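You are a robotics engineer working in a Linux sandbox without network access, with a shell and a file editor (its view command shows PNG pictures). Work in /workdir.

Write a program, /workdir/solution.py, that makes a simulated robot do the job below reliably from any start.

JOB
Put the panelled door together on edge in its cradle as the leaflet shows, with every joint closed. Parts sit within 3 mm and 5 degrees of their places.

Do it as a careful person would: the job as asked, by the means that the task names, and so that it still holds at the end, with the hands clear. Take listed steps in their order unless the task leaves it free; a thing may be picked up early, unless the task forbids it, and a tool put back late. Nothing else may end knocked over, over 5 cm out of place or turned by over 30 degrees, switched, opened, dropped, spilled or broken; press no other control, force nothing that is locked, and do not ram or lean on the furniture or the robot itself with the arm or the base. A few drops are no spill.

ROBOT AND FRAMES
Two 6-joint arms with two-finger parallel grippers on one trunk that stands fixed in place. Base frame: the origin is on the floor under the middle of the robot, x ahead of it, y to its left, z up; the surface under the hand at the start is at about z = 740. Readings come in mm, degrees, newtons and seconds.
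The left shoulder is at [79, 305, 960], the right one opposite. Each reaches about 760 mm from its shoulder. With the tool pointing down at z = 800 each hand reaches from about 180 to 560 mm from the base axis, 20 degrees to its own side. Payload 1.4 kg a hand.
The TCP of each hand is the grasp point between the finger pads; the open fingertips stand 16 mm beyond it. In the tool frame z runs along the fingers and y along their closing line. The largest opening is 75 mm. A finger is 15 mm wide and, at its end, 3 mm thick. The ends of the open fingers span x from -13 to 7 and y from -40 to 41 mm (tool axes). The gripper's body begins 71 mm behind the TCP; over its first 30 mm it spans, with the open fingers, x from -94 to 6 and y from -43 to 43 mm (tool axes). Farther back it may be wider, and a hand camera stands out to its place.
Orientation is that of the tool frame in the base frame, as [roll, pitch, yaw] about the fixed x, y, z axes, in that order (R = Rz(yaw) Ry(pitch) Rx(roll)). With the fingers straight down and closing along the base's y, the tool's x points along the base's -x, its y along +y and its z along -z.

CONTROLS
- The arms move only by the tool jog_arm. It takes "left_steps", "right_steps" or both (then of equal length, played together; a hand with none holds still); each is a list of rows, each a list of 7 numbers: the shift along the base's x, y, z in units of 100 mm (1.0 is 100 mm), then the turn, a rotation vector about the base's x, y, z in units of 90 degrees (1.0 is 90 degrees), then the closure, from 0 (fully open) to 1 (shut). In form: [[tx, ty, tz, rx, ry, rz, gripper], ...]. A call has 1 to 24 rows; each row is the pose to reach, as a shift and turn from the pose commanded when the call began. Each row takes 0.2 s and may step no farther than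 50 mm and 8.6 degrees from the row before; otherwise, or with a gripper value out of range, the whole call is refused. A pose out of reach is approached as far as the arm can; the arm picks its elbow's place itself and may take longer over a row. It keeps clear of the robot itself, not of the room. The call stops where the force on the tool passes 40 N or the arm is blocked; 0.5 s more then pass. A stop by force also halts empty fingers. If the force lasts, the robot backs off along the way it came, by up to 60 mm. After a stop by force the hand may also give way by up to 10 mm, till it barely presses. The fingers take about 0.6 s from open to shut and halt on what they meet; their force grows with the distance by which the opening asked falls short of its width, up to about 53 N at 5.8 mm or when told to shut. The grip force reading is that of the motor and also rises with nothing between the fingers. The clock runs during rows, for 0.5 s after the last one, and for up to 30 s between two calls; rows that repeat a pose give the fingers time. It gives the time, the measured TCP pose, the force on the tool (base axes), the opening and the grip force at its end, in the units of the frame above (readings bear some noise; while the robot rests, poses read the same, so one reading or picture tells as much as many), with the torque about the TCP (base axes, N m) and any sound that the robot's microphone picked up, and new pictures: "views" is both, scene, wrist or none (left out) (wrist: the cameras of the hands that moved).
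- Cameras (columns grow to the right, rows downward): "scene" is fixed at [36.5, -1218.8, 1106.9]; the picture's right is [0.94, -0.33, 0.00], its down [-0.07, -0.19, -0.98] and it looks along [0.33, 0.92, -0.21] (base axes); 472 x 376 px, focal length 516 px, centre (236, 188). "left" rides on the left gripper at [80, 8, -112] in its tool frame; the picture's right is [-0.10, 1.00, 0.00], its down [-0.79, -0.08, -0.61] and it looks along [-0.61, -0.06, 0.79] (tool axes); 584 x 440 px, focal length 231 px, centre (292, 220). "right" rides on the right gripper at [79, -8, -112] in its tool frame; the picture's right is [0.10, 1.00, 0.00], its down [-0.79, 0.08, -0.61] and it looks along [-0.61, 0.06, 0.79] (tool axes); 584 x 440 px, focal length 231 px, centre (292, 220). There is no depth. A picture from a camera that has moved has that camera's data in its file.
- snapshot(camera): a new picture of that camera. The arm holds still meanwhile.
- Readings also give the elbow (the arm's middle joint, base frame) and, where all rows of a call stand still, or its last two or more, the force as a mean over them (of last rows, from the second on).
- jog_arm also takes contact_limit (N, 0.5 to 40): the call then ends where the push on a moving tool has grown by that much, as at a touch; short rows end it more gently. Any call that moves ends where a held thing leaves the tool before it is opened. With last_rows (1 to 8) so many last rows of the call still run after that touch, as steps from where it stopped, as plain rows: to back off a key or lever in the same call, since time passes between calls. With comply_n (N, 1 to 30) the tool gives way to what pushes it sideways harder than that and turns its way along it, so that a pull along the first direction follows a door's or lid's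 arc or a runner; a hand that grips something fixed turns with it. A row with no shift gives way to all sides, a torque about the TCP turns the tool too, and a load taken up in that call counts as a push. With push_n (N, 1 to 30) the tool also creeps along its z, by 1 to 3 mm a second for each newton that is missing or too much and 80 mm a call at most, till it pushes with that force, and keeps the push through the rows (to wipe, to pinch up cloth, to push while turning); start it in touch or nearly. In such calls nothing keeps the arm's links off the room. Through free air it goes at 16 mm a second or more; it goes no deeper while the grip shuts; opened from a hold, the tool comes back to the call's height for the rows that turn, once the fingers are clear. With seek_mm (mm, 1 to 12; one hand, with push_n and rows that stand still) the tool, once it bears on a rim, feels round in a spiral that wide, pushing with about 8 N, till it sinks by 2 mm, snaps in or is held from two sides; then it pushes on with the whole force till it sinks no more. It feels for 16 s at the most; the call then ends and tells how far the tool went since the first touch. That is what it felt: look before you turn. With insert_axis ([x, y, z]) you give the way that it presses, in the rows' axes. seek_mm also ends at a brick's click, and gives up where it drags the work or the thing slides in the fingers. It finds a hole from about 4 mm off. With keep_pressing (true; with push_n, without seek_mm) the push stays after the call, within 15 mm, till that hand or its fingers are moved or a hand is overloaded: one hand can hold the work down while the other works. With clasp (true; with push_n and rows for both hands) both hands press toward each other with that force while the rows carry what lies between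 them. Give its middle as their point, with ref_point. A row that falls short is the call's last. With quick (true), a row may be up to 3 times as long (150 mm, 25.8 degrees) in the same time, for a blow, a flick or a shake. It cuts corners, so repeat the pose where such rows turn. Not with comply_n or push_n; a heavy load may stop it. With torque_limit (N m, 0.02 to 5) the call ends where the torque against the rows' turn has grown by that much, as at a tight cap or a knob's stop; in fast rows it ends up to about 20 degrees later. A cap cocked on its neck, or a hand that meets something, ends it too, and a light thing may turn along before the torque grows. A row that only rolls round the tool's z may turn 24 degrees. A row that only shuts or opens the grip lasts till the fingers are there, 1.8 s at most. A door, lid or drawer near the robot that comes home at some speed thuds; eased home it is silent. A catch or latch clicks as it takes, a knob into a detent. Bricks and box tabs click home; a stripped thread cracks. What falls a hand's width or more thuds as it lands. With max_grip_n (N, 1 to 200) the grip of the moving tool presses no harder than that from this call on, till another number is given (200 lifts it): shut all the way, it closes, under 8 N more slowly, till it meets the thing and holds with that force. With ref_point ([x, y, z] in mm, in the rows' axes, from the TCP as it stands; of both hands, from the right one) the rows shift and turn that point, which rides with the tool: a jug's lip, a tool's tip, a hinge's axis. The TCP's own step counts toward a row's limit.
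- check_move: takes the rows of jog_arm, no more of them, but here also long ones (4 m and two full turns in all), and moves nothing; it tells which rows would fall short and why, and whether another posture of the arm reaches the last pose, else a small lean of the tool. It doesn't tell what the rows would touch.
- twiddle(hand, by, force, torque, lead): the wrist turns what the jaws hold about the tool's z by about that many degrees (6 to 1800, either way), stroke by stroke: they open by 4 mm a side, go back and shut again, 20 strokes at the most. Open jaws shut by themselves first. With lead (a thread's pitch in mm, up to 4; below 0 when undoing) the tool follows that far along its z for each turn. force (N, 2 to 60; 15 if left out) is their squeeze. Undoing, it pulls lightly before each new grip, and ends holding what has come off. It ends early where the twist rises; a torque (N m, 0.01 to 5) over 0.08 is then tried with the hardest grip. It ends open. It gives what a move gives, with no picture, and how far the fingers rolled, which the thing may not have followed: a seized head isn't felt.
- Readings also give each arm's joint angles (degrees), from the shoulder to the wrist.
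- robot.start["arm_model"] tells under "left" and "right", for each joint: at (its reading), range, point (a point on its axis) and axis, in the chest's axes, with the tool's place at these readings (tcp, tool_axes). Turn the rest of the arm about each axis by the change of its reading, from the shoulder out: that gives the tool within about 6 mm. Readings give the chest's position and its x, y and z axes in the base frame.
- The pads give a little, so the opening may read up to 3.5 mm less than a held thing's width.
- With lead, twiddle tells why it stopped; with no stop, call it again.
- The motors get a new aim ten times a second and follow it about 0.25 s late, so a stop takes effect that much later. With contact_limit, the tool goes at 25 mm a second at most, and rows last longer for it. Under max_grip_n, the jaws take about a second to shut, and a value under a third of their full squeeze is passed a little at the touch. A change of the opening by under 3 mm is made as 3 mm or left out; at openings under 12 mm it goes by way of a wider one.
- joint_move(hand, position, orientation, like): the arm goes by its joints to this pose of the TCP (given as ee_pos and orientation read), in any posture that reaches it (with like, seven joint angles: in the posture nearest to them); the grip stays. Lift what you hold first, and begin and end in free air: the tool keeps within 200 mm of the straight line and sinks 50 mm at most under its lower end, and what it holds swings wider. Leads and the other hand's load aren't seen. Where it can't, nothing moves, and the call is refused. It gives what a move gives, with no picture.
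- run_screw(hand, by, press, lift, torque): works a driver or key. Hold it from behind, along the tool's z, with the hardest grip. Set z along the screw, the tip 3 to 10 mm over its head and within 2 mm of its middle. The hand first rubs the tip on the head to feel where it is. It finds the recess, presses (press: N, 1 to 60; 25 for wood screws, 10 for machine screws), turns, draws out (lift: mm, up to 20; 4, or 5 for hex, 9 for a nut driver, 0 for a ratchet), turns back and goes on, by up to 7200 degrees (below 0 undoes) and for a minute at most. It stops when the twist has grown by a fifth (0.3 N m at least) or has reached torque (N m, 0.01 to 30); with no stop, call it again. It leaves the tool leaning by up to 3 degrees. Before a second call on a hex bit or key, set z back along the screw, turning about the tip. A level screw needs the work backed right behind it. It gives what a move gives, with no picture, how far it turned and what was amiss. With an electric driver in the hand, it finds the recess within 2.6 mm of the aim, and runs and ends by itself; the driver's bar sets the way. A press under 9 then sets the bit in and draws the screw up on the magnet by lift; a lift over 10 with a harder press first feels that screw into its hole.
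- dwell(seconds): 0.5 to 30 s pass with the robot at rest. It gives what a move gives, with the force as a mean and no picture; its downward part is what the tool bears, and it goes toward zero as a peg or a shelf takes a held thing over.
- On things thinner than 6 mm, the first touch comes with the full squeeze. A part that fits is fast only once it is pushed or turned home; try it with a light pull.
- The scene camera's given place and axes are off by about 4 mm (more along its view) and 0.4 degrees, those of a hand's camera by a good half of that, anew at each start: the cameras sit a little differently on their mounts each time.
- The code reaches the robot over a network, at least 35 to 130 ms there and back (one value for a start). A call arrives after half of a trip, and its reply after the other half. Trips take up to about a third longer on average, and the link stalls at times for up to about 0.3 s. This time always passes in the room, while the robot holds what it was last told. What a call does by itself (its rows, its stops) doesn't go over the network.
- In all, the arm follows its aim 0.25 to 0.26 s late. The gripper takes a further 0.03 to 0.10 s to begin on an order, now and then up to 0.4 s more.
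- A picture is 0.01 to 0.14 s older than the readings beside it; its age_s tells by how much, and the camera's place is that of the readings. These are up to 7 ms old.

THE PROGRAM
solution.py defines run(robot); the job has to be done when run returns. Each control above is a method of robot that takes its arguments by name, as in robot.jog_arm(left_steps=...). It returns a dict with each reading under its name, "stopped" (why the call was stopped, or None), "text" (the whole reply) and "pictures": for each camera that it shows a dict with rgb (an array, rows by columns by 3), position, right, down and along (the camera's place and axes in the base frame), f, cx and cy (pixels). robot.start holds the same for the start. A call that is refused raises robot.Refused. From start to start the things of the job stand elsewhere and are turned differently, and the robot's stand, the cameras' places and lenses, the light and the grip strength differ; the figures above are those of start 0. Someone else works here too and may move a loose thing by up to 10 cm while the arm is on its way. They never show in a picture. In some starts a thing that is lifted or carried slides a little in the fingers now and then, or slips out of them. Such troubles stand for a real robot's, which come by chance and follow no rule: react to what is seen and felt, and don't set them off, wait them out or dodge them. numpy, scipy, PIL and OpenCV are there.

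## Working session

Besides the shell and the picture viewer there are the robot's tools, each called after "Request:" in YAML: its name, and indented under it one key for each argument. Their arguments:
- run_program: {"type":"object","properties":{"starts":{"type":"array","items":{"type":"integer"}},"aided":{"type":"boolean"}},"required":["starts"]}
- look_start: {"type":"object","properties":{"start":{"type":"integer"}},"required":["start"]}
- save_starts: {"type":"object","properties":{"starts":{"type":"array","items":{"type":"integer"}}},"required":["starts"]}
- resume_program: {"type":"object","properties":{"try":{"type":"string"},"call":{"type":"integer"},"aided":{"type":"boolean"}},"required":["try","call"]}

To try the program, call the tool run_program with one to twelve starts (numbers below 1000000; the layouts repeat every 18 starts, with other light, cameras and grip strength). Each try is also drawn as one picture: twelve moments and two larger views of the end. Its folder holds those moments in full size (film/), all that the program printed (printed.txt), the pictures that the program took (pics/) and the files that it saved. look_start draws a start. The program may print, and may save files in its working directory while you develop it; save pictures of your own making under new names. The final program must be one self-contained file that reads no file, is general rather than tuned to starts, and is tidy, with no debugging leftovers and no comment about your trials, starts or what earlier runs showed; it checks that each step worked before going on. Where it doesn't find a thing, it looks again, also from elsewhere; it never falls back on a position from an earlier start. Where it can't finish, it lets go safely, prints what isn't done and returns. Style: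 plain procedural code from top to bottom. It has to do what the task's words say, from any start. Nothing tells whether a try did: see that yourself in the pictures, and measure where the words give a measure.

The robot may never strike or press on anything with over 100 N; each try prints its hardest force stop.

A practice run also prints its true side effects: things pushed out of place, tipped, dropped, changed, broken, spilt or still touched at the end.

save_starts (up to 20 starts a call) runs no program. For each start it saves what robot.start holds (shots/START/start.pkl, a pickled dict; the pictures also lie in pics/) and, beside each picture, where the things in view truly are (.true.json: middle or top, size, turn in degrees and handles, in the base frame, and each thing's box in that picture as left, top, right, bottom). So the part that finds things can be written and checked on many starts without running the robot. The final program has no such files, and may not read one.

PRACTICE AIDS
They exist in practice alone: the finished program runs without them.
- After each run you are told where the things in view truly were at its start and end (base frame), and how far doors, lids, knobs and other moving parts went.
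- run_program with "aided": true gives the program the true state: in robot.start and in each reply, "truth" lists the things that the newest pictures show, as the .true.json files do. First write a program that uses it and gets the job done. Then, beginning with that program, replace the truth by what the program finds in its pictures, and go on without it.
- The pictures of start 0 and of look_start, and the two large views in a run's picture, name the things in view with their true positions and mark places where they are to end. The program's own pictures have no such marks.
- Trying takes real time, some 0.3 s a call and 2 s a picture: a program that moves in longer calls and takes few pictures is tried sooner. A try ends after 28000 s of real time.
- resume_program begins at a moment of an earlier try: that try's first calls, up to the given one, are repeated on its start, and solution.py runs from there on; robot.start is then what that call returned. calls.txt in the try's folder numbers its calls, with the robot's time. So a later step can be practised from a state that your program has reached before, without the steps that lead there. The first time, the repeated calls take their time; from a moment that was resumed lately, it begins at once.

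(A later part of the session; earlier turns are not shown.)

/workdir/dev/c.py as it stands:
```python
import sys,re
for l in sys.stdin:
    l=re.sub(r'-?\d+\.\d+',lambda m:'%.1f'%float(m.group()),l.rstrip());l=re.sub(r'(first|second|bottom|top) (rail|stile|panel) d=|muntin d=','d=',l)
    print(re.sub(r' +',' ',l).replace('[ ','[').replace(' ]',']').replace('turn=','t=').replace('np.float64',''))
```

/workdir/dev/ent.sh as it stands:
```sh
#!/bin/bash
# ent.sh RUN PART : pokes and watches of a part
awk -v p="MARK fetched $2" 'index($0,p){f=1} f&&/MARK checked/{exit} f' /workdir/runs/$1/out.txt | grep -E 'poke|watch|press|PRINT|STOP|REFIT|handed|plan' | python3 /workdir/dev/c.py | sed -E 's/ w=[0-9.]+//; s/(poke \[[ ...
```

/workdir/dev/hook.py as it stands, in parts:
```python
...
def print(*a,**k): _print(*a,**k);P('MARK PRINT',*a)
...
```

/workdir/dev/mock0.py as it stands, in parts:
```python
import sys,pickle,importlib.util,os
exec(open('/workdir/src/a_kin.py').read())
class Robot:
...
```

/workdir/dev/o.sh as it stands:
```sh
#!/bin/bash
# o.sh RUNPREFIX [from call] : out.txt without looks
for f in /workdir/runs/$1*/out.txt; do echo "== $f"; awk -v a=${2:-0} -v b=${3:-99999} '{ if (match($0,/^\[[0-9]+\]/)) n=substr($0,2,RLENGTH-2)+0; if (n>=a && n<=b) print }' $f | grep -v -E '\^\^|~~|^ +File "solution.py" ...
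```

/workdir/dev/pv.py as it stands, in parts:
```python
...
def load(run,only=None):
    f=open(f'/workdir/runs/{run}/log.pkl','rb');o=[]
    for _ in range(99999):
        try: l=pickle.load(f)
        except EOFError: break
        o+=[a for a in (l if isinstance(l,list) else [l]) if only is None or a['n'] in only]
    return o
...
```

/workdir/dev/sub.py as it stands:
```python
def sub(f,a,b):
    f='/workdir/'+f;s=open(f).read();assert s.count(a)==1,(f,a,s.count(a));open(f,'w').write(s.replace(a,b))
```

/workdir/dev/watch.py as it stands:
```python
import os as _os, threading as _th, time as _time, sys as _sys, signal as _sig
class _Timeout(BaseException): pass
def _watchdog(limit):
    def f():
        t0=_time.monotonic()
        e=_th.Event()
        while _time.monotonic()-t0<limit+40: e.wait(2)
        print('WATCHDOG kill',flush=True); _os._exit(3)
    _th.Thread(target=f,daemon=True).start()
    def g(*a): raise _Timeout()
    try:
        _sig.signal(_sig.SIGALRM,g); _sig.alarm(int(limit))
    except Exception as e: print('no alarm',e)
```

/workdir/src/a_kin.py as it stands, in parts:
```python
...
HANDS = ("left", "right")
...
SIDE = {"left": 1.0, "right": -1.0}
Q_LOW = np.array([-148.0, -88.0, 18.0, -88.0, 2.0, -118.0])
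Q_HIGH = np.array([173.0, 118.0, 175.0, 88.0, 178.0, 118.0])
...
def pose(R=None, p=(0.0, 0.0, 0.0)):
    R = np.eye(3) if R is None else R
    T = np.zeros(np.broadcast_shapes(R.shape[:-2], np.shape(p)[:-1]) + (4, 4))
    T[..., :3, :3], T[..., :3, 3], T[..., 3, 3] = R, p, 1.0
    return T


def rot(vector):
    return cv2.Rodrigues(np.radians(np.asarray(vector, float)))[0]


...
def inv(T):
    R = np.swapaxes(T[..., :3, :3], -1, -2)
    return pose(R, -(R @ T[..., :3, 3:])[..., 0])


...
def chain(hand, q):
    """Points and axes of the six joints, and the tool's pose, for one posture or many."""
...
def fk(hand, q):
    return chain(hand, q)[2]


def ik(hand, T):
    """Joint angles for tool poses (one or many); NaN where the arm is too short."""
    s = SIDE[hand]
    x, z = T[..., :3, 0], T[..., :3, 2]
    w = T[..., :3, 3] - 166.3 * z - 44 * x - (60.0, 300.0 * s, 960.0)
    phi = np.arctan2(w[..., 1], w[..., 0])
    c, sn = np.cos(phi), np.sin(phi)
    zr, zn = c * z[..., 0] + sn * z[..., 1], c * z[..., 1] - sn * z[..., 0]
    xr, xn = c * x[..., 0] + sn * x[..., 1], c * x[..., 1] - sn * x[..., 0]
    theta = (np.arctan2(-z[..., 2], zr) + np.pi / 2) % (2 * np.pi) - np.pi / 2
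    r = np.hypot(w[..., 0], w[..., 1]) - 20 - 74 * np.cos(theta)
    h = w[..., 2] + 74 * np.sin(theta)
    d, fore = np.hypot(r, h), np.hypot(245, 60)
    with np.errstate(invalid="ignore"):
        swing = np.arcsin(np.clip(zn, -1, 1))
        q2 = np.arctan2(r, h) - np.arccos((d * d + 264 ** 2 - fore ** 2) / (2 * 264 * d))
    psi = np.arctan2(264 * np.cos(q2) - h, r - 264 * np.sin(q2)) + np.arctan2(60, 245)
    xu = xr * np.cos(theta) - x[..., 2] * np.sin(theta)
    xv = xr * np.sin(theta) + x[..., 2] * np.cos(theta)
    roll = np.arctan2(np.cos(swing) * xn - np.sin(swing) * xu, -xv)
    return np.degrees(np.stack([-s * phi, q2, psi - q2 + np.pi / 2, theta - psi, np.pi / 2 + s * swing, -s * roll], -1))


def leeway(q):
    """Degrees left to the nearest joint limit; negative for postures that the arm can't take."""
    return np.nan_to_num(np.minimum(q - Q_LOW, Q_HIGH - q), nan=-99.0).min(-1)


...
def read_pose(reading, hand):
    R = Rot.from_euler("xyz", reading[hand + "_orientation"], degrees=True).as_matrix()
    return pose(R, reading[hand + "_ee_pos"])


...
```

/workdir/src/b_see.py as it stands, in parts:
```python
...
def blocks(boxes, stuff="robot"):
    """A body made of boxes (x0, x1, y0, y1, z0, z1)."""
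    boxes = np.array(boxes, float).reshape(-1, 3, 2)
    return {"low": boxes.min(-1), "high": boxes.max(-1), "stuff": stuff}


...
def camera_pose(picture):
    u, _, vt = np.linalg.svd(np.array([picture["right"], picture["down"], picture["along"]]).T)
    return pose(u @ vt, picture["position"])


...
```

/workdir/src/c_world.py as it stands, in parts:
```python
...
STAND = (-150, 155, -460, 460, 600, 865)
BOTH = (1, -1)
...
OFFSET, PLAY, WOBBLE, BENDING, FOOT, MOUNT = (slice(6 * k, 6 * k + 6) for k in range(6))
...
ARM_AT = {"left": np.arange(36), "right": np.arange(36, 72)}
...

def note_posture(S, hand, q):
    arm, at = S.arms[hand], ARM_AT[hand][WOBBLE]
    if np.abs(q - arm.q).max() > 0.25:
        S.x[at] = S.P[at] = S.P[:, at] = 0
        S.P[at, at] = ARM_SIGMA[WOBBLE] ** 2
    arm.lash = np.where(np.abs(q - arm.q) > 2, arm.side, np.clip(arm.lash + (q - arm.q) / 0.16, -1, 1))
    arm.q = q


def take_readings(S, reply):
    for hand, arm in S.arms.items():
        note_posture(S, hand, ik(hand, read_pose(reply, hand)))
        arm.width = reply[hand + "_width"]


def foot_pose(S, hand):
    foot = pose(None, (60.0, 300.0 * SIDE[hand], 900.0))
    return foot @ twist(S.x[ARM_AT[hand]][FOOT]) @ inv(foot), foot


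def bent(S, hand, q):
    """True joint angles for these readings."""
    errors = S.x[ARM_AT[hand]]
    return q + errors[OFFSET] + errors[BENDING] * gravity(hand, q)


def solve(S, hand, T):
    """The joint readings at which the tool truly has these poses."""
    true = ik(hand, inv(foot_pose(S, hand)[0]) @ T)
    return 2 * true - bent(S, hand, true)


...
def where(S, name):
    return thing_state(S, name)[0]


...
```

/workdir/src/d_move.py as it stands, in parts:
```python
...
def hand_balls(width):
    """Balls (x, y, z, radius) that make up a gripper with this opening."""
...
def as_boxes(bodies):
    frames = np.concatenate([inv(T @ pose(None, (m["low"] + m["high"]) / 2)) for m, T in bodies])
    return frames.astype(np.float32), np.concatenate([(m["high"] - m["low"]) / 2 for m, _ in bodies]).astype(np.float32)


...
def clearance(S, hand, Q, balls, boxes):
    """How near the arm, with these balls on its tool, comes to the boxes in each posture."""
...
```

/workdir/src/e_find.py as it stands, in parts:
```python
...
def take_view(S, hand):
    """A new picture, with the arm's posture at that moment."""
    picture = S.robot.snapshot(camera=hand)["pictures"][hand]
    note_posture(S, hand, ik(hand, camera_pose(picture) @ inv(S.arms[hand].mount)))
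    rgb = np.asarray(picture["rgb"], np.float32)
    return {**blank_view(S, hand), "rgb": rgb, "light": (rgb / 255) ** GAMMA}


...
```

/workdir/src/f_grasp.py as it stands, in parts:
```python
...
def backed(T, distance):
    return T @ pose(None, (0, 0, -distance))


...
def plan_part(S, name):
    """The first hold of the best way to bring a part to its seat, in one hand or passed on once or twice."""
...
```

```bash
cd /workdir; dev/ent.sh 032_start41 "first panel"; dev/ent.sh 032_start55 "second panel"; dev/ent.sh 032_start38 "first panel"
```

```text
[258] MARK handed t=495.7 cpu=31 real=302 checks=154
[264] poke [0. 0. 0. 0. 0. 0.]  d=-3.3 4.9 144.1 t=0.8 -0.3 0.6 F=-0 1 2 tips 2.1,0.7 1.0,0.8 0.3,0.2
[267] poke [4.9 -4.1 -0. -0.8 0.3 -0.6]  d=4.2 -3.1 144.3 t=-0.6 -0.2 -0.8 F=0 1 2 tips -0.5,0.5 -2.5,-1.6 -1.2,0.1
[270] poke [-0.8 -1.6 -0. -0.2 0.5 0.1]  d=-2.6 -1.0 143.9 t=-0.0 0.6 0.1 F=0 1 2 tips -0.1,0.5 0.6,-0.2 -0.1,0.0
[273] press [0. 0. -3.5]  d=-5.5 0.7 143.8 t=0.3 0.4 0.8 F=1 2 3 tips 1.4,0.5 0.7,-0.4 -0.1,-0.1
[276] press [0. 0. -3.5]  d=-7.8 -1.3 142.5 t=-1.6 0.6 1.0 F=2 3 3 tips 4.2,0.5 -1.7,-1.0 0.3,0.0
[279] press [0. 0. -3.5] [281] REFIT first panel 0.0>0.6 [-1.8 -2.7 -2.9] [-1.6 1.5 0.6]
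 d=-18.6 -12.8 113.0 t=-4.8 5.8 1.6 F=1 1 -0 tips 0.1,-0.4 0.6,-0.9 -0.1,-0.3
[282] poke [0.6 -1. -0. -0.2 0.2 0.1]  d=-1.5 -1.1 143.5 t=0.1 0.4 0.5 F=1 2 2 tips 0.1,-0.2 1.0,-0.7 0.4,-0.3
[285] press [0. 0. -3.5]  d=-5.1 1.5 143.6 t=0.5 0.4 0.7 F=1 2 2 tips 0.2,0.1 1.1,-1.1 -0.1,-0.3
[288] press [0. 0. -3.5] [290] REFIT first panel 0.0>0.7 [-0.2 6.2 2.5] [5.4 -0. 0.1]
 d=-4.3 12.2 141.2 t=5.3 0.5 0.4 F=2 2 2 tips 3.2,2.2 0.9,-0.2 0.5,0.0
[291] press [0. 0. -3.5] [293] REFIT first panel 0.0>0.7 [-0.4 5.3 -1.] [4.8 -0.5 -0.4]
 d=-12.7 1.7 109.1 t=1.7 3.7 0.5 F=3 2 -0 tips 1.1,0.8 0.3,0.3 -0.2,-0.1
[294] poke [1.3 -0.8 -0. -0.2 0.1 -0.1]  d=2.5 2.2 144.7 t=1.2 -1.3 -0.1 F=2 3 2 tips 0.6,1.0 3.9,2.1 1.3,0.2
[297] press [0. 0. -3.5]  d=0.9 -0.0 141.4 t=0.3 -0.5 -0.3 F=2 3 3 tips -0.5,0.4 -3.2,0.6 -0.7,0.1
[300] press [0. 0. -3.5]  d=-6.7 3.6 143.9 t=-0.2 -0.1 0.5 F=1 2 2 tips 1.3,-1.1 1.0,-0.6 0.6,-0.1
[303] press [0. 0. -3.5]  d=-4.3 6.0 141.2 t=1.9 -0.2 0.6 F=0 1 2 tips 2.6,-0.5 0.6,-0.4 0.6,-0.1
[306] press [0. 0. -3.5]  d=-5.8 8.2 141.6 t=2.2 0.4 0.8 F=2 3 3 tips 1.6,-0.6 1.1,-0.3 0.8,0.0
[309] poke [1.9 -0.8 -0. -0.6 0.4 -0.1]  d=0.6 0.2 143.4 t=-0.0 -0.0 -0.5 F=0 1 1 tips 0.3,0.5 1.0,-0.2 0.6,0.1
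[312] press [0. 0. -3.5]  d=-0.8 -5.3 109.5 t=-2.7 1.0 -1.0 F=-0 1 -2 tips 0.4,-0.3 -1.5,-0.1 -1.5,-0.1
[315] press [0. 0. -0.5]  d=0.3 -1.2 109.2 t=-0.8 0.7 -0.9 F=7 7 -1 tips 0.8,-0.1 -0.3,-0.8 -0.6,-0.3
[318] press [0. 0. -0.5]  d=0.1 -0.5 102.1 t=0.0 0.2 -0.8 F=2 3 1 tips 0.3,-0.4 -0.9,-1.3 -1.2,-0.5
[321] press [0. 0. -0.5]  d=0.6 0.2 82.8 t=0.1 0.1 -0.7 F=1 1 2 tips 0.5,-0.5 -0.4,-1.2 -1.1,-0.5
[324] press [0. 0. -0.5]  d=0.9 0.1 62.7 t=0.2 -0.1 -0.6 F=1 1 2 tips 0.4,-0.5 -0.3,-1.2 -1.0,-0.5
[298] poke [0. 0. 0. 0. 0. 0.]  d=-0.3 1.1 144.4 t=0.1 -0.6 0.3 F=5 3 5 tips 1.7,0.8 0.9,0.1 1.6,0.0
[301] press [0. 0. -3.5]  d=-1.5 1.5 144.1 t=0.5 -0.5 0.5 F=-0 1 2 tips 0.8,0.9 0.5,-0.2 1.1,-0.4
[304] press [0. 0. -3.5]  d=4.0 1.6 143.9 t=1.1 -1.4 0.2 F=0 1 2 tips -1.2,0.5 -0.7,-0.0 2.9,-0.2
[307] press [0. 0. -3.5]  d=2.1 -9.8 133.1 t=-1.6 -0.8 0.5 F=-0 0 -1 tips -2.6,0.3 -1.6,-0.1 -1.8,-0.2
[310] poke [1.6 -1. -0. -0.1 0.6 -0.3]  d=7.2 -2.7 161.9 t=-1.1 -1.7 -1.4 F=4 2 9 tips 1.2,0.2 1.4,-0.3 1.9,0.5
[313] poke [-4. 1.8 -0. 0.9 2.3 1.1]  d=-3.3 0.8 145.7 t=1.0 2.0 0.6 F=5 3 5 tips 0.9,0.2 1.1,-0.2 2.0,-0.2
[316] poke [-1.5 1.3 -0. 0.4 1.3 0.8]  d=0.2 1.2 144.2 t=0.7 0.6 0.6 F=5 2 4 tips 1.2,0.4 1.6,-0.0 1.2,-0.7
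[319] press [0. 0. -3.5]  d=-5.4 -5.9 129.7 t=-1.3 0.7 0.5 F=-1 1 -2 tips -1.3,-0.1 -1.3,0.3 -1.6,-0.1
[322] press [0. 0. -0.5]  d=-1.7 -4.1 107.4 t=-0.8 0.2 0.3 F=5 2 3 tips 1.1,0.7 1.3,2.3 1.4,-0.1
[325] press [0. 0. -0.5]  d=0.0 -2.0 73.9 t=-0.2 0.0 -0.2 F=2 1 1 tips 1.1,0.0 1.0,-0.3 0.2,-1.7
[328] press [0. 0. -0.5]  d=-0.3 -1.7 41.7 t=-0.0 -0.2 -0.2 F=1 -0 2 tips 0.9,-0.2 0.1,-0.4 -0.6,-1.2
[331] press [0. 0. -0.5] [333] REFIT second panel 0.4>0.6 [0.1 5.9 -2.2] [-0.1 0. -0.]
 d=0.1 4.9 3.2 t=0.1 -0.3 -0.2 F=1 -1 3 tips 0.9,-0.2 -0.3,-0.4 -0.7,-0.9
[273] poke [0. 0. 0. 0. 0. 0.]  d=3.8 2.7 144.4 t=0.2 -1.0 -0.2 F=7 5 3 tips 2.6,0.8 5.5,2.1 2.3,0.0
[276] press [0. 0. -3.5]  d=-0.7 -2.8 142.4 t=-2.6 -0.5 0.6 F=-3 0 -0 tips -1.3,-1.2 0.5,-1.8 -0.4,-0.4
[279] press [0. 0. -3.5] [281] REFIT first panel 0.0>0.5 [2.1 2.4 2.3] [3.6 -0.6 0.]
 d=-6.3 -0.4 117.6 t=0.9 2.3 -0.5 F=1 2 -1 tips 0.9,-1.7 0.7,-0.8 0.2,-0.3
[282] poke [0.2 -1.2 -0. -0.2 1. 0.2]  d=6.4 -0.1 147.7 t=0.2 -0.5 0.2 F=8 5 4 tips 1.9,1.1 2.5,-0.2 1.6,0.1
[285] poke [-3.9 -0.7 -0. -0.4 1.5 0.1]  d=6.2 1.0 147.2 t=-0.3 -0.4 -0.4 F=8 5 4 tips 2.8,-0.7 4.8,0.3 2.5,-0.3
[288] press [0. 0. -3.5]  d=-4.4 -11.2 119.6 t=-3.5 2.0 -1.0 F=-3 -1 -3 tips 2.7,-0.1 -6.8,-0.2 -2.9,-0.1
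[291] poke [-5.1 -1.3 -0. -0.2 1.7 0.3] [293] REFIT first panel 0.4>0.6 [0.6 -1.4 -0.5] [-1.6 -0.4 -0.4]
 d=6.5 -0.3 146.7 t=-0.7 -1.6 0.3 F=7 5 3 tips 1.0,-0.5 3.4,0.0 1.4,-0.2
[294] poke [-6.6 -1.2 -0. 0. 2.2 0.2]  d=-4.4 -2.9 137.5 t=-0.6 1.8 -0.1 F=6 4 1 tips 1.9,-0.5 2.1,-1.4 1.2,-0.4
[297] press [0. 0. -0.5]  d=4.9 -1.0 132.5 t=-0.7 -2.1 0.2 F=7 4 4 tips 4.8,0.5 5.0,-0.5 2.3,-0.3
[300] press [0. 0. -0.5]  d=-1.3 -0.8 102.4 t=-0.6 0.1 0.3 F=0 1 1 tips -0.5,-0.1 -0.3,-0.6 0.0,-0.2
[303] press [0. 0. -0.5]  d=-0.2 -0.9 82.6 t=-0.4 0.0 0.2 F=0 0 2 tips 0.0,-0.2 0.4,-0.6 -0.0,-0.3
[306] press [0. 0. -0.5]  d=-0.2 -1.2 61.4 t=-0.4 0.2 0.2 F=0 0 2 tips 0.9,-0.1 0.3,-1.0 -0.1,-0.2
```

```bash
cd /workdir; LOOK=1 dev/o.sh 032_start46 215 250 | cut -c1-220; cat dev/t46.py
```

```text
== /workdir/runs/032_start46/out.txt
[215] look right cradle:96/0.68 topile:92/0.73 botile:190/0.62 firail:114/0.53 muntin:150/0.37 secail:203/0.35 holder:46/0.49 firnel:49/0.49 secnel:72/0.54 
[215] MARK checked 4 -0.1/-0.1 t=397.8 cpu=23 real=256 checks=124
[219] plan first panel l c5.8 p30,66 dir-87/75 h12
[223] look left secail:146/0.58 holder:15/0.80 firnel:71/0.51 secnel:107/0.73 
[228] MARK PRINT Trying again: something is in the way of the left hand.
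[228] TRACE settle:810 < reach_for:1385 < close_on:1392 < fetch:1489 < run:1825
[232] look left secail:46/0.63 holder:15/0.74 firnel:12/0.70 secnel:107/0.75 
[238] look right holder:46/0.69 firnel:7/0.52 secnel:16/0.77 
[238] plan first panel l c6.2 p40,66 dir-87/75 h24
[242] look left secail:189/0.62 holder:17/0.82 firnel:77/0.32 secnel:103/0.70 
[247] MARK PRINT Trying again: something is in the way of the left hand.
[247] TRACE settle:810 < reach_for:1385 < close_on:1392 < fetch:1489 < run:1825
exec(open('/workdir/dev/pv.py').read().split("if __name__")[0])
run,n=sys.argv[1],int(sys.argv[2]);l=load(run,{n})[0];ims=[]
for infl in(0,0.3,1):
    S,v=state(l,'S');h=v['hand'];at=ARM_AT[h]
    if not infl: print('q',S.arms[h].q,'aim-q',S.arms[h].aim-S.arms[h].q,'sag',S.arms[h].sag,'strain',strain(S,h),'\nx',S.x[at].reshape(6,6),'\nsd',np.sqrt(np.diag(S.P)[at]).reshape(6,6));ims.append(overlay(S,v,s=1))
    S.P[at,at]+=(infl*ARM_SIGMA)**2
    C0=camera_state(S,v)[0];t=time.time()
    S.x,S.P,seen=fit(S,v,[n for n in S.things if n!='leaflet']);d=inv(C0)@camera_state(S,v)[0]
    print(infl,f'{time.time()-t:.2f}',{a:(b,round(c,2)) for a,(b,c) in seen.items()},d[:3,3],turn_of(d));ims.append(overlay(S,v,s=1))
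sheet(ims,2,'/workdir/dev/s.png')
```

```bash
cd /workdir; cat dev/o.sh dev/c.py dev/pv.py; ls dev; python3 - <<'E'
exec(open('/workdir/dev/pv.py').read().split("if __name__")[0])
import pickle
f=open('runs/032_start46/log.pkl','rb')
while True:
    l=pickle.load(f)
    if l['n']>=220:
        if l['name']=='jog_arm':
            S=SimpleNamespace(**pickle.loads(l['S']))
            r=l['reply'];h='left'
            rows=l['args'].get('left_steps')
            if rows:
                A=fk(h,S.arms[h].aim);last=np.array(rows[-1])
                T=pose(rot(last[3:6]*90)@A[:3,:3],A[:3,3]+100*last[:3])
                q=ik(h,read_pose(r,h))
                print(l['n'],len(rows),'aim',ik(h,T).round(1),'q',q.round(1),'d',(T[:3,3]-read_pose(r,h)[:3,3]).round(1),r['left_force'],r['stopped'])
    if l['n']>=229: break
E
```

```text
#!/bin/bash
# o.sh RUNPREFIX [from call] : out.txt without looks
for f in /workdir/runs/$1*/out.txt; do echo "== $f"; awk -v a=${2:-0} -v b=${3:-99999} '{ if (match($0,/^\[[0-9]+\]/)) n=substr($0,2,RLENGTH-2)+0; if (n>=a && n<=b) print }' $f | grep -v -E '\^\^|~~|^ +File "solution.py", line [0-9]+, in (g|_main|_ex)$' | ( [ -n "$LOOK" ] && cat || grep -v '\] look' ) | cut -c1-${W:-170}; done
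import sys,re
for l in sys.stdin:
    l=re.sub(r'-?\d+\.\d+',lambda m:'%.1f'%float(m.group()),l.rstrip());l=re.sub(r'(first|second|bottom|top) (rail|stile|panel) d=|muntin d=','d=',l)
    print(re.sub(r' +',' ',l).replace('[ ','[').replace(' ]',']').replace('turn=','t=').replace('np.float64',''))
# pv.py RUN call,call,... [cols] [scale] [crop u0,v0,u1,v1 in upright picture] : pictures with overlay
exec(open('/workdir/dev/base.py').read())
def load(run,only=None):
    f=open(f'/workdir/runs/{run}/log.pkl','rb');o=[]
    for _ in range(99999):
        try: l=pickle.load(f)
        except EOFError: break
        o+=[a for a in (l if isinstance(l,list) else [l]) if only is None or a['n'] in only]
    return o
def state(l,key='after'):
    S=SimpleNamespace(**pickle.loads(l.get(key) or l['S']))
    S.robot=SimpleNamespace(start={'pictures':l['reply']['pictures']},snapshot=lambda camera:l['reply'])
    return S,take_view(S,l['args']['camera'])
if __name__=='__main__':
    L={l["n"]:l for l in load(sys.argv[1])};ims=[];sc=float(sys.argv[4]) if len(sys.argv)>4 else 1
    for k in sys.argv[2].split(','):
        raw=k.endswith('r');l=L[int(k.rstrip('r'))];S,v=state(l)
        im=overlay(S,v,s=sc) if not raw else np.ascontiguousarray(cv2.resize((255*(v['rgb']/255)**.8).astype('u1'),None,fx=sc,fy=sc,interpolation=cv2.INTER_CUBIC)[::-1,::-1])
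        if len(sys.argv)>5: a,b,c,d=[int(float(t)*sc) for t in sys.argv[5].split(',')];im=np.ascontiguousarray(im[b:d,a:c])
        cv2.putText(im,k,(5,20),0,.7,(255,255,0),2);ims.append(im)
    sheet(ims,int(sys.argv[3]) if len(sys.argv)>3 else 3,'/workdir/dev/s.png')
a0.txt
a1.txt
base.py
build.py
c.py
cal1.py
cal2.py
cal3.py
cal4.py
cam
cand_0.pkl
cand_1.pkl
ent.sh
ex10.py
ex11.py
ex12.py
ex13.py
ex14.py
ex15.py
ex2.py
ex3.py
ex4.py
ex5.py
ex6.py
ex7.py
ex8.py
ex9.py
hook.py
kin0.py
kp.py
lay.py
mk_survey.py
mock.py
mock0.py
mock2.py
models0.py
o.sh
ortho.py
ov.py
ov0.png
ov1.png
ov2.png
ov3.png
ov4.png
ov5.png
pv.py
reach.py
s.png
s1.png
sheet.py
stand.py
stats.py
sub.py
sv
sv.py
t1.py
t10.py
t11.py
t12.py
t13.py
t14.py
t15.py
t16.py
t17.py
t18.py
t19.py
t2.py
t20.py
t21.py
t22.py
t23.py
t24.py
t25.py
t26.py
t27.py
t28.py
t29.py
t3.py
t30.py
t31.py
t32.py
t33.py
t34.py
t35.py
t36.py
t37.py
t38.py
t39.py
t4.py
t40.py
t41.py
t42.py
t43.py
t44.py
t45.py
t46.py
t47.py
t48.py
t49.py
t5.py
t50.py
t51.py
t52.py
t53.py
t6.py
t7.py
t8.py
t9.py
watch.py
220 3 aim [-44.9  -7.8 101.7  68.7  93.1   0.7] q [-45.2  -7.2 100.7  68.7  93.3   0.5] d [-1.1 -4.5 -2.4] [1.9, 1.2, 0.7] None
221 19 aim [ 0.6 32.8 75.3 22.2 65.4 -8. ] q [ 0.6 29.7 78.5 23.5 67.4 -7.2] d [15.4 -5.4 -1.1] [-8.6, 0.5, -1.9] None
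222 18 aim [ 36.4  63.3  56.1 -13.3  44.4 -14.7] q [ 36.6  58.9  62.  -13.8  46.4 -14.3] d [ 7.4 -7.5 -7. ] [-8.8, 6.2, 1.2] None
224 6 aim [ 37.4  70.4  44.4  -6.5  46.4 -13.2] q [ 37.2  65.4  51.7 -10.1  47.  -13.9] d [  2.9  -6.7 -15.7] [-10.3, 8.5, 0.2] None
225 4 aim [ 37.5  71.5  43.4  -5.5  45.2 -13.2] q [ 37.3  66.9  50.2  -9.1  46.9 -13.7] d [ -0.7  -6.9 -12.6] [-10.1, 7.4, 0.4] None
226 5 aim [ 37.5  71.5  42.8  -4.7  45.1 -14.3] q [ 37.4  66.9  50.1  -8.5  46.9 -13.8] d [  0.7  -6.7 -10.9] [-8.8, 6.3, 0.4] None
227 5 aim [ 37.5  71.5  42.7  -4.4  45.1 -14.4] q [ 37.5  66.9  50.1  -8.5  47.  -13.8] d [  1.7  -5.7 -10.5] [-8.3, 6.5, -0.2] None
228 5 aim [ 37.1  71.5  42.8  -4.4  45.1 -14.5] q [ 37.4  66.9  49.9  -8.1  47.  -14.1] d [  3.8  -3.3 -11.4] [-7.9, 6.0, 0.7] None
229 2 aim [ 37.3  69.4  47.4  -5.6  45.8 -14. ] q [ 37.5  67.2  51.6  -7.7  47.  -14. ] d [ 3.2 -2.5 -0.3] [6.8, -5.1, -0.6] None
```

```bash
cd /workdir; cat dev/sv.py dev/t43.py dev/base.py dev/build.py; ls dev/sv | tr '\n' ' '; cat dev/t3.py
```

```text
# replays surveys: sv.py PATTERN  -> per run summary ; candidates in dev/cand_*.pkl
exec(open('/workdir/dev/base.py').read())
def replay(run,hook=None):
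    L=[a for a in pickle.load(open(f'/workdir/dev/sv/{run}.pkl','rb')) if a['name']=='snapshot']
    S=new_state(SimpleNamespace(start=pickle.load(open(f"/workdir/shots/{run.split('start')[1]}/start.pkl",'rb'))))
    for l in L:
        A=pickle.loads(l['S'])['arms']
        for a in A.values():
            if not hasattr(a,'lash'): a.lash=a.side
        for h in HANDS:
            note_posture(S,h,A[h].q)
            for k in('aim','side','lash','sag','width'): setattr(S.arms[h],k,getattr(A[h],k))
        S.robot=SimpleNamespace(snapshot=lambda camera:l['reply']);S.call=l['n']
        v=look(S,l['args']['camera'])
        if hook: hook(S,v,l)
    return S
def truth(run):
    return truth_world(int(run.split('start')[1])%18)
def label(W,shape,T):
    best=(999,0,'')
    for n in SHAPES[shape][-1]:
        if n not in W: continue
        ax=2 if shape=='stick' else 1
        d=np.linalg.norm((W[n]-T)[:2,3]);a=np.degrees(np.arccos(min(1,abs(W[n][:3,ax]@T[:3,ax]))))
        best=min(best,(d,a,n))
    return best
def summary(run,S):
    W=truth(run);o=[]
    for n in KINDS:
        if n in PANELS or n=='leaflet': continue
        if n in S.missing: o.append(f'MISSING {n}');continue
        shape=next(s for s in SHAPES if n in SHAPES[s][-1]);d,a,m=label(W,shape,where(S,n))
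        if d>30 or a>8 or (shape=='stile' and m!=n): o.append(f'BAD {n} {d:.0f} {a:.0f} {m}')
    if 'leaflet' in S.missing: o.append('noleaflet')
    return o
exec(open('/workdir/dev/sv.py').read())
C_=[]
def ring(S,view,name):
    C=camera_state(S,view)[0]
    e=visible_edges(view,scene_from(S,view,C),[list(S.things).index(name)],3.0)
    k=e['outward']!=0
    if k.sum()<5: return np.nan,np.nan
    out=[]
    for d in (3.5,-2):
        uv=(e['uv']+d*e['outward'][:,None]*e['across'])[k].astype(np.float32)[None]
        out.append(cv2.remap(view['wood'],uv,None,cv2.INTER_LINEAR).mean())
    return out
_d=discover
def discover(S,view):
    B=fork(S);B.missing=set(KINDS)-({'cradle'}&(set(S.things)-S.missing))
    for shape,(stuff,height,width,length,yaws,ls,lq,names) in SHAPES.items():
        if shape not in('stile','stick','holder'): continue
        for score,T in rectangles(footprints(B,view,stuff,height),width,length,yaws,shape in('holder','leaflet')):
            f=[(*guess(B,view,layouts(B,shape,n,T)),n) for n in {KINDS[n]:n for n in names}.values()]
            q,tr,n=max(f,key=lambda a:a[0])
            P=where(tr,n);dist=np.linalg.norm(camera_state(tr,view)[0][:3,3]-P[:3,3])
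            C_.append((RUN,S.call,shape,score,q,*ring(tr,view,n),dist,*label(W,shape,P),n,groove_shade(tr,view,n,EZ) if shape=='stile' else 0,P[:2,3]))
    _d(S,view)
runs=sorted(os.path.basename(p)[:-4] for p in glob.glob('/workdir/dev/sv/*.pkl'))[int(sys.argv[1])::2]
for RUN in runs:
    W=truth(RUN);t=time.time();S=replay(RUN);print(RUN,f'{time.time()-t:.0f}s',summary(RUN,S),flush=True)
pickle.dump(C_,open(f'/workdir/dev/cand_{sys.argv[1]}.pkl','wb'))
import pickle,json,sys,time,glob,os
sys.path.insert(0,'/workdir/dev');from sheet import sheet
from lay import CR,things
for _f in sorted(glob.glob('/workdir/src/*.py')): exec(compile(open(_f).read(),_f,'exec'))
np.set_printoptions(precision=2,suppress=True,linewidth=200)
def truth_world(s,ts=None):
    W={'cradle':pose(None,(*CR[s%18],740))};n={'rail':0,'panel':0};A=rot(-90*EZ)
    for t in ts or things(s%18):
        R=rot(t['yaw']*EZ);c=t['centre']
        if t['name']=='ash stile': W['top stile' if t['tilt']>90 else 'bottom stile']=pose(R@A,c)
        if t['name']=='ash muntin': W['muntin']=pose(R@rot(90*EX)@A,c)
        if t['name']=='ash rail':
            T=pose(R@rot(90*EX)@A,c)
            if T[1,1]<0: T=T@pose(rot(180*EZ))
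            W[('first','second')[n['rail']]+' rail']=T;n['rail']+=1
        if t['name']=='walnut panel': W[('first','second')[n['panel']]+' panel']=pose(R@A,c);n['panel']+=1
    if 'second panel' in W:
        a,b=W['first panel'],W['second panel'];W['holder']=pose(a[:3,:3],(*(a[:2,3]+b[:2,3])/2,740))
    return W
def overlay(S,view,names=None,s=2,gam=.8):
    C=camera_state(S,view)[0];order=list(S.things)
    ed=visible_edges(view,scene_from(S,view,C),[order.index(n) for n in names or order],4)
    im=cv2.resize((255*(view['rgb']/255)**gam).astype('u1'),None,fx=s,fy=s,interpolation=cv2.INTER_CUBIC)
    if len(ed['uv']):
        pl,st=edge_profiles(view,ed,4);q=nearest_edges(pl,st,.9)[1][:,(pl.shape[1]-1)//2]
        for uv,k in zip(ed['uv'],q): cv2.circle(im,tuple(np.round(((uv+.5)*s-.5)*16).astype(int)),12,(0,255,255) if k>.3 else (255,0,0),-1,cv2.LINE_AA,4)
    return np.ascontiguousarray(im[::-1,::-1])
import sys,glob,base64,zlib
# build.py EXPERIMENT [RUN CALL]
src=''.join(open(f).read() for f in sorted(glob.glob('/workdir/src/*.py')))
if sys.argv[1]=='final': open('/workdir/solution.py','w').write(src);sys.exit()
st='_STATE=None\n'
if len(sys.argv)>2:
    b=open(f'/workdir/runs/{sys.argv[2]}/state_{sys.argv[3]}.pkl','rb').read()
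    st=f'import base64,zlib\n_STATE=({sys.argv[3]},zlib.decompress(base64.b64decode("{base64.b64encode(zlib.compress(b)).decode()}")))\n'
open('/workdir/solution.py','w').write(src+'\n'+open('/workdir/dev/watch.py').read()+open('/workdir/dev/hook.py').read()+st+open(f'/workdir/dev/{sys.argv[1]}.py').read())
008_start19.pkl 008_start20.pkl 008_start22.pkl 008_start25.pkl 008_start27.pkl 008_start28.pkl 008_start29.pkl 008_start31.pkl 008_start32.pkl 008_start35.pkl 009_start22.pkl 009_start28.pkl 009_start31.pkl 009_start35.pkl 025_start19.pkl 025_start31.pkl 026_start19.pkl 026_start31.pkl 030_start36.pkl 030_start44.pkl 030_start49.pkl 030_start50.pkl 031_start36.pkl 031_start37.pkl 031_start39.pkl 031_start44.pkl 031_start49.pkl 031_start50.pkl 032_start38.pkl 032_start40.pkl 032_start41.pkl 032_start42.pkl 032_start43.pkl 032_start45.pkl 032_start46.pkl 032_start47.pkl 032_start52.pkl 032_start55.pkl 032_start62.pkl 032_start67.pkl exec(open('/workdir/dev/base.py').read())
def world(s):
    st=pickle.load(open(f'/workdir/shots/{s}/start.pkl','rb'));W=truth_world(s)
    S=new_state(SimpleNamespace(start=st));take_readings(S,st)
    for n,T in W.items(): define(S,n,T,(.5,.5,.2,.2,.2,.4))
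    A=apply(W['bottom stile'],[(0,140,0),(0,-140,0)])
    x=max(CR[s][0]+280,*[p[0]+40 for p in A if abs(p[1]-CR[s][1]-40)<230],0)
    define(S,'leaflet',pose(rot(30*EY),(x,CR[s][1]+60,740)),(1,1,.2,.2,.2,.4))
    S.left_end=max(corners(S,n)[:,1].max() for n in STILES)+80
    return S
def desc(o,goal=pose()):
    if not o: return '----NONE----'
    c=o.cost;hs=o.hand[0]
    while o.then: o=o.then;hs+=o.hand[0]
    g=inv(o.flip)@o.grasp;T=goal@g;z=T[:3,2]
    return f"{hs} c{c:.1f} p{g[1,3]:.0f},{g[2,3]:.0f} dir{np.degrees(np.arctan2(z[1],z[0])):.0f}/{np.degrees(np.arccos(-z[2])):.0f}{'u' if T[2,0]>.01 else ''} h{o.height:.0f}"
if __name__=='__main__':
  for s in map(int,sys.argv[1].split(',')) if len(sys.argv)>1 else range(18):
    S=world(s);o=[];t=time.time()
    for n in SEATS:
        o.append(desc(plan_part(S,n),seat(S,n)));define(S,n,seat(S,n),.1)
    print(s,CR[s],f'{time.time()-t:.0f}s',' | '.join(o),flush=True)
```

```bash
cd /workdir; cat dev/mock2.py; cat dev/lay.py | head -40
```

```text
# dry run: ideal arms, perfect knowledge (looks change nothing). mock2.py LAYOUT [maxcalls]
import pickle,sys,os,numpy as np
from scipy.spatial.transform import Rotation as Rot
sys.path.insert(0,'/workdir');sys.path.insert(0,'/workdir/dev');os.makedirs('/tmp/mock',exist_ok=True);os.chdir('/tmp/mock')
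import solution as M
B={};exec(open('/workdir/dev/t3.py').read().split('if __name__')[0],B)
L=int(sys.argv[1]);W=B['world'](L);MAX=int(sys.argv[2]) if len(sys.argv)>2 else 900
class R:
    class Refused(Exception): pass
    def __init__(s):
        s.start=pickle.load(open(f'/workdir/shots/{L}/start.pkl','rb'));s.T={h:M.read_pose(s.start,h) for h in M.HANDS};s.w={h:75. for h in M.HANDS};s.n=0;s.last={}
        s.m={h:M.inv(s.T[h])@M.camera_pose(s.start['pictures'][h]) for h in M.HANDS}
    def rep(s):
        s.n+=1
        if s.n>MAX: raise KeyboardInterrupt
        r={'stopped':None,'text':'','t':s.n}
        for h,T in s.T.items():
            a=M._G.S.arms[h];q=M.ik(h,T)-a.side*a.friction;T=M.fk(h,q)
            r.update({h+'_ee_pos':T[:3,3],h+'_orientation':Rot.from_matrix(T[:3,:3]).as_euler('xyz',degrees=True),h+'_width':s.w[h],h+'_force':[0,0,0]})
        return r
    def check_move(s,**k): return {'text':'every row is in reach'}
    def joint_move(s,**k): return s.rep()
    def jog_arm(s,**k):
        for h in M.HANDS:
            if h+'_steps' in k:
                r=np.array(k[h+'_steps'][-1]);s.T[h]=M.pose(M.rot(90*r[3:6])@s.T[h][:3,:3],s.T[h][:3,3]+100*r[:3])
                if r[6]<1: s.w[h]=75*(1-r[6]);s.last[h]=s.w[h]
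                else: s.w[h]=max(s.last[h]-18,10)
        return s.rep()
    def snapshot(s,camera):
        C=M.fk(camera,M._G.S.arms[camera].q)@s.m[camera];p=dict(s.start['pictures'][camera]);p.update(rgb=np.full_like(p['rgb'],90),right=C[:3,0],down=C[:3,1],along=C[:3,2],position=C[:3,3])
        return {'pictures':{camera:p},'text':'','stopped':None}
def fit(S,view,names,limit=40): return S.x,S.P,{n:(100,.8) for n in names}
def discover(S,view): S.missing=set()
_n=M._new0
def new(robot):
    S=_n(robot)
    for n in W.things: M.define(S,n,B['where'](W,n),(.5,.5,.2,.2,.2,.4))
    S.missing=set();S.sorted=True;S.left_end=W.left_end;return S
_fb=M.fills_bay
M.FRICTION=M.FRICTION*0;M.STIFFNESS=M.STIFFNESS*1e3;M.strain=lambda S,h:np.zeros(6);M.fit=fit;M.discover=discover;M._new0=new;M.fills_bay=lambda *a:_fb(*a) or True
M.run(R())
import json,glob
CR=[(470,-30),(370,70),(470,70),(470,-30),(420,170),(470,170),(470,120),(520,170),(520,170),(420,-30),(470,20),(520,-30),(470,20),(370,-30),(470,70),(420,120),(420,120),(370,120)]
def things(s):
    o={}
    for f in sorted(glob.glob(f'/workdir/shots/{s}/pics/000_*.true.json')):
        for a in json.load(open(f))['things']: o[(a['name'],*a['centre'])]=a
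    return list(o.values())
if __name__=='__main__':
  for s in range(18):
    t=things(s)
    print(s,CR[s],' '.join(f"{a['name'].split()[-1][:3]}{'B' if a['tilt']==180 else ''}({a['centre'][0]:.0f},{a['centre'][1]:.0f},{a['yaw']:.0f})" for a in t if  a['name'] in('panel holder','walnut panel') or 'leaflet' in a['name']))
```

```bash
cd /workdir; grep -E 'MARK|plan|STOP|TRACE|CHECK' runs/032_start40/out.txt | cut -c1-220 | tail -14; grep -h CHECK runs/03[012]*/out.txt | sed -E 's/^\[[0-9]+\] //; s/[0-9]+/N/g' | sort | uniq -c | sort -rn | head; python3 - <<'E'
exec(open('/workdir/dev/base.py').read())
import glob
f=sorted(glob.glob('runs/032_start40/state_*.pkl'),key=lambda p:int(p.split('_')[-1][:-4]))
print(f)
S=SimpleNamespace(**pickle.load(open(f[-1],'rb')))
print(where(S,'muntin'))
p=plan_part(S,'muntin');T=where(S,'muntin')@p.grasp
print(p.hand,T)
for d in (0,22,45):
    q=solve(S,p.hand,backed(T,d));pts=chain(p.hand,q)[0]
    print(d,q,pts[3:5].ravel(),clearance(S,p.hand,q,hand_balls(50),as_boxes([(blocks([STAND]),pose())])),clearance(S,p.hand,q,hand_balls(50),as_boxes([(blocks([(15, 105, s * 255, s * 345, 865, 1000) for s in BOTH]),pose())])))
E
```

```text
[243] plan muntin l c5.1 p0,53 dir1/65 h0
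[246] CHECK left hand would fall short: row 13, 14, 15, 16 (row 13: the arm would meet the robot's body; short by 13.0 mm and 2.0 degrees; no clear posture reache
[246] MARK PRINT Trying again: the left hand can't reach there.
[246] TRACE move:761 < move:1916 < travel:780 < reach_for:1375 < close_on:1392 < fetch:1489 < run:1825
[256] plan muntin l c5.1 p0,53 dir1/65 h0
[259] CHECK left hand would fall short: row 13, 14, 15, 16 (row 13: the arm would meet the robot's body; short by 13.0 mm and 2.0 degrees; no clear posture reache
[259] MARK PRINT Trying again: the left hand can't reach there.
[259] TRACE move:761 < move:1916 < travel:780 < reach_for:1375 < close_on:1392 < fetch:1489 < run:1825
[269] plan muntin l c5.1 p0,53 dir1/65 h0
[272] CHECK left hand would fall short: row 13, 14, 15, 16 (row 13: the arm would meet the robot's body; short by 14.0 mm and 3.0 degrees; no clear posture reache
[272] MARK PRINT Trying again: the left hand can't reach there.
[272] TRACE move:761 < move:1916 < travel:780 < reach_for:1375 < close_on:1392 < fetch:1489 < run:1825
[282] MARK PRINT Not in place: muntin, first panel, second panel, top stile.
[282] MARK end t=555.8 cpu=44 real=327 checks=179
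      8 CHECK left hand would fall short: row N, N, N, N (row N: the arm would meet the robot's body; short by N.N mm and N.N degrees; no clear posture reache
      2 CHECK left hand would fall short: row N, N, N, N, N, N (row N: the arm would meet the robot's body; short by N.N mm and N.N degrees; another posture of th
      2 CHECK left hand would fall short: row N, N, N (row N: joint N at its end (N is at the shoulder); short by N.N mm and N.N degrees; no clear posture reaches 
      2 CHECK left hand would fall short: row N, N (row N: the arm would meet the robot's body; short by N.N mm and N.N degrees; another posture of the arm reache
      1 CHECK right hand would fall short: row N, N, N, N, N, N, N, N, N, N (row N: the arm would meet the robot's body; short by N.N mm and N.N degrees; no c
      1 CHECK right hand would fall short: row N, N, N, N, N, N (row N: the arm would meet the robot's body; short by N.N mm and N.N degrees; no clear posture rea
      1 CHECK left hand would fall short: row N, N, N, N, N, N, N, N, N, N (row N: the arm would meet the robot's body; short by N.N mm and N.N degrees; no cle
      1 CHECK left hand would fall short: row N, N, N, N, N, N (row N: the arm would meet the robot's body; short by N.N mm and N.N degrees; another posture of t
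      1 CHECK left hand would fall short: row N, N (row N: the arm would meet the robot's body; short by N.N mm and N.N degrees; another posture of the arm reaches
      1 CHECK left hand would fall short: row N, N (row N: joint N at its end (N is at the shoulder); short by N.N mm and N.N degrees; no clear posture reaches the
['runs/032_start40/state_27.pkl', 'runs/032_start40/state_40.pkl', 'runs/032_start40/state_70.pkl', 'runs/032_start40/state_83.pkl', 'runs/032_start40/state_98.pkl', 'runs/032_start40/state_116.pkl', 'runs/032_start40/state_131.pkl', 'runs/032_start40/state_148.pkl', 'runs/032_start40/state_175.pkl', 'runs/032_start40/state_282.pkl']
[[   0.      0.03    1.    361.02]
 [   0.      1.     -0.03 -117.  ]
 [  -1.      0.      0.    749.95]
 [   0.      0.      0.      1.  ]]
left [[   0.91   -0.03    0.42  308.04]
 [  -0.03   -1.     -0.01 -115.21]
 [   0.42   -0.     -0.91  762.05]
 [   0.      0.      0.      1.  ]]
0 [  73.18   51.02   89.87   27.38  113.47 -111.41] [ 183.34 -108.11  973.85  187.7  -122.52  901.4 ] [3.68] [41.52]
22 [  74.29   47.87   90.44   30.42  113.63 -110.23] [ 174.7  -107.72  994.07  178.62 -121.65  921.5 ] [11.19] [41.33]
45 [  75.46   44.78   90.58   33.86  113.8  -108.97] [ 165.67 -107.32 1015.21  169.14 -120.72  942.51] [9.7] [41.25]
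```

```bash
cd /workdir; grep -H -E 'left the tool|slipped' runs/0{1,2,3}*/out.txt | grep -v MARK | cut -c1-110; grep -H slipped runs/0{1,2,3}*/out.txt | cut -c1-150; ls runs | wc -l; ls runs/032_start45 | head -20; tail -5 runs/032_start45/printed.txt
```

```text
runs/032_start45/out.txt:[86] STOPPED stopped in row 7 (right hand): the held thing left the tool; the command
runs/032_start45/out.txt:[379] STOPPED stopped in row 6 (left hand): the held thing left the tool; the command
runs/032_start47/out.txt:[679] STOPPED stopped in row 18 (right hand): the held thing left the tool; the comma
runs/032_start45/out.txt:[86] MARK PRINT Trying again: the first rail has slipped out of the right hand.
runs/032_start45/out.txt:[379] MARK PRINT Trying again: the top stile has slipped out of the left hand.
runs/032_start47/out.txt:[679] MARK PRINT Trying again: the second panel has slipped out of the right hand.
68
calls.txt
film
film.png
log.pkl
out.txt
pics
printed.txt
solution.py
state_110.pkl
state_131.pkl
state_144.pkl
state_161.pkl
state_180.pkl
state_194.pkl
state_210.pkl
state_228.pkl
state_252.pkl
state_26.pkl
state_300.pkl
state_333.pkl
Trying again: the first rail has slipped out of the right hand.
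Trying again: the top stile has slipped out of the left hand.
The door is together.
```

```bash
cd /workdir; python3 - <<'E'
exec(open('/workdir/dev/base.py').read())
import glob
for r in ['032_start47','032_start67']:
  f=open(f'runs/{r}/log.pkl','rb')
  for _ in range(2000):
    try: l=pickle.load(f)
    except EOFError: break
    if l['name']=='jog_arm' and ((r[-2:]=='47' and 358<=l['n']<=364) or (r[-2:]=='67' and 0)):
        print(l['n'],[ (h,ik(h,read_pose(l['reply'],h)).round(0)) for h in HANDS])
print(pickle.load(open('shots/0/start.pkl','rb'))['arm_model']['right'])
E
grep -E 'PRINT|TRACE' runs/032_start{43,45,67}/out.txt | cut -c1-190
```

```text
359 [('left', array([  7.,   7.,  92.,  58., 111.,  43.])), ('right', array([  9.,  38.,  48.,  67.,  26., -62.]))]
360 [('left', array([ 49.,  18.,  86.,  49., 126.,  78.])), ('right', array([  9.,  38.,  48.,  67.,  26., -62.]))]
362 [('left', array([ 49.,  18.,  86.,  49., 126.,  78.])), ('right', array([ 11.,  39.,  48.,  70.,  30., -65.]))]
{'at': [6.87, 1.78, 0.0, 92.27, 85.73, 89.49, 6.54], 'range': [[-148.0, 173.0], [-88.0, 118.0], [0.0, 0.0], [2.0, 175.0], [-88.0, 88.0], [2.0, 178.0], [-118.0, 118.0]], 'point': [[60.0, -300.0, -40.9], [79.9, -297.6, 0.0], [79.9, -297.6, 0.0], [88.0, -296.6, 263.9], [334.8, -266.9, 306.4], [374.3, -262.1, 232.6], [335.2, -266.5, 197.1]], 'axis': [[0.0, 0.0, 1.0], [-0.1196, 0.9928, 0.0], [0.0, 0.0, 0.0], [-0.1196, 0.9928, 0.0], [-0.1196, 0.9928, 0.0], [-0.9928, -0.1196, -0.0038], [0.0027, 0.0094, -1.0]], 'slides': [False, False, False, False, False, False, False], 'tcp': [291.6, -265.6, 66.0], 'tool_axes': [[-1.0, -0.0057, -0.0027], [-0.0058, 0.9999, 0.0093], [0.0027, 0.0094, -1.0]]}
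runs/032_start43/out.txt:[263] MARK PRINT Trying again: something is in the way of the left hand.
runs/032_start43/out.txt:[263] TRACE settle:810 < reach_for:1385 < close_on:1392 < fetch:1489 < run:1825
runs/032_start43/out.txt:[540] MARK PRINT The door is together.
runs/032_start45/out.txt:[86] MARK PRINT Trying again: the first rail has slipped out of the right hand.
runs/032_start45/out.txt:[86] TRACE notice_drop:715 < send:735 < move:759 < move:1916 < glide:799 < fetch:1492 < run:1825
runs/032_start45/out.txt:[379] MARK PRINT Trying again: the top stile has slipped out of the left hand.
runs/032_start45/out.txt:[379] TRACE notice_drop:715 < send:735 < move:759 < move:1916 < travel:780 < bring:1558 < put_in:1725 < run:1829
runs/032_start45/out.txt:[451] MARK PRINT The door is together.
runs/032_start67/out.txt:[207] MARK PRINT Trying again: the first rail doesn't go in.
runs/032_start67/out.txt:[207] TRACE put_in:1732 < run:1829
runs/032_start67/out.txt:[390] MARK PRINT Trying again: the right hand can't reach there.
runs/032_start67/out.txt:[390] TRACE postures:788 < poke:1633 < enter:1663 < put_in:1728 < run:1829
runs/032_start67/out.txt:[529] MARK PRINT Trying again: the first panel doesn't go in.
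runs/032_start67/out.txt:[529] TRACE put_in:1732 < run:1829
runs/032_start67/out.txt:[637] MARK PRINT Trying again: the first panel doesn't go in.
runs/032_start67/out.txt:[637] TRACE put_in:1732 < run:1829
runs/032_start67/out.txt:[770] MARK PRINT The door is together.
```

```bash
cd /workdir; cp -r src old/src_032; cat > /tmp/e1.py <<'E'
exec(open('dev/sub.py').read())
# --- reach
sub('src/a_kin.py','Q_LOW = np.array([-148.0, -88.0, 18.0,','Q_LOW = np.array([-148.0, -88.0, 30.0,')
sub('src/a_kin.py','''def ik(hand, T):
    """Joint angles for tool poses (one or many); NaN where the arm is too short."""''','''def ik(hand, T, reach=511.5):
    """Joint angles for tool poses (one or many). Beyond the reach, the elbow is just past its limit."""''')
sub('src/a_kin.py','''    d, fore = np.hypot(r, h), np.hypot(245, 60)
    with np.errstate(invalid="ignore"):
        swing = np.arcsin(np.clip(zn, -1, 1))
        q2 = np.arctan2(r, h) - np.arccos((d * d + 264 ** 2 - fore ** 2) / (2 * 264 * d))
    psi = np.arctan2(264 * np.cos(q2) - h, r - 264 * np.sin(q2)) + np.arctan2(60, 245)
''','''    d, lean = np.clip(np.hypot(r, h), 20, reach), np.arctan2(r, h)
    swing = np.arcsin(np.clip(zn, -1, 1))
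    q2 = lean - np.arccos((d * d + 264 ** 2 - 245 ** 2 - 60 ** 2) / (2 * 264 * d))
    psi = np.arctan2(264 * np.cos(q2) - d * np.cos(lean), d * np.sin(lean) - 264 * np.sin(q2)) + np.arctan2(60, 245)
''')
sub('src/a_kin.py','return np.nan_to_num(np.minimum(q - Q_LOW, Q_HIGH - q), nan=-99.0).min(-1)','return np.minimum(q - Q_LOW, Q_HIGH - q).min(-1)')
sub('src/c_world.py','''def note_posture(S, hand, q):
    arm, at = S.arms[hand], ARM_AT[hand][WOBBLE]
''','''def note_posture(S, hand, T):
    arm, at, q = S.arms[hand], ARM_AT[hand][WOBBLE], ik(hand, T, 516)
''')
sub('src/c_world.py','note_posture(S, hand, ik(hand, read_pose(reply, hand)))','note_posture(S, hand, read_pose(reply, hand))')
sub('src/e_find.py','note_posture(S, hand, ik(hand, camera_pose(picture) @ inv(S.arms[hand].mount)))','note_posture(S, hand, camera_pose(picture) @ inv(S.arms[hand].mount))')
sub('src/c_world.py','''    true = ik(hand, inv(foot_pose(S, hand)[0]) @ T)
    return 2 * true - bent(S, hand, true)
''','''    true = ik(hand, inv(foot_pose(S, hand)[0]) @ T, 516)
    return 2 * true - bent(S, hand, true)
''')
E
python3 - <<'E'
import numpy as np
for q3 in (18,25,29.3,30,32,36,40,44,48,55): print(q3,np.sqrt(264**2+245**2+60**2+2*264*np.hypot(245,60)*np.cos(np.radians(q3)-np.arctan2(60,245))).round(1))
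E
cat dev/sub.py
```

```text
18 515.9
25 513.8
29.3 511.5
30 511.1
32 509.7
36 506.6
40 502.8
44 498.4
48 493.4
55 483.2
def sub(f,a,b):
    f='/workdir/'+f;s=open(f).read();assert s.count(a)==1,(f,a,s.count(a));open(f,'w').write(s.replace(a,b))
```

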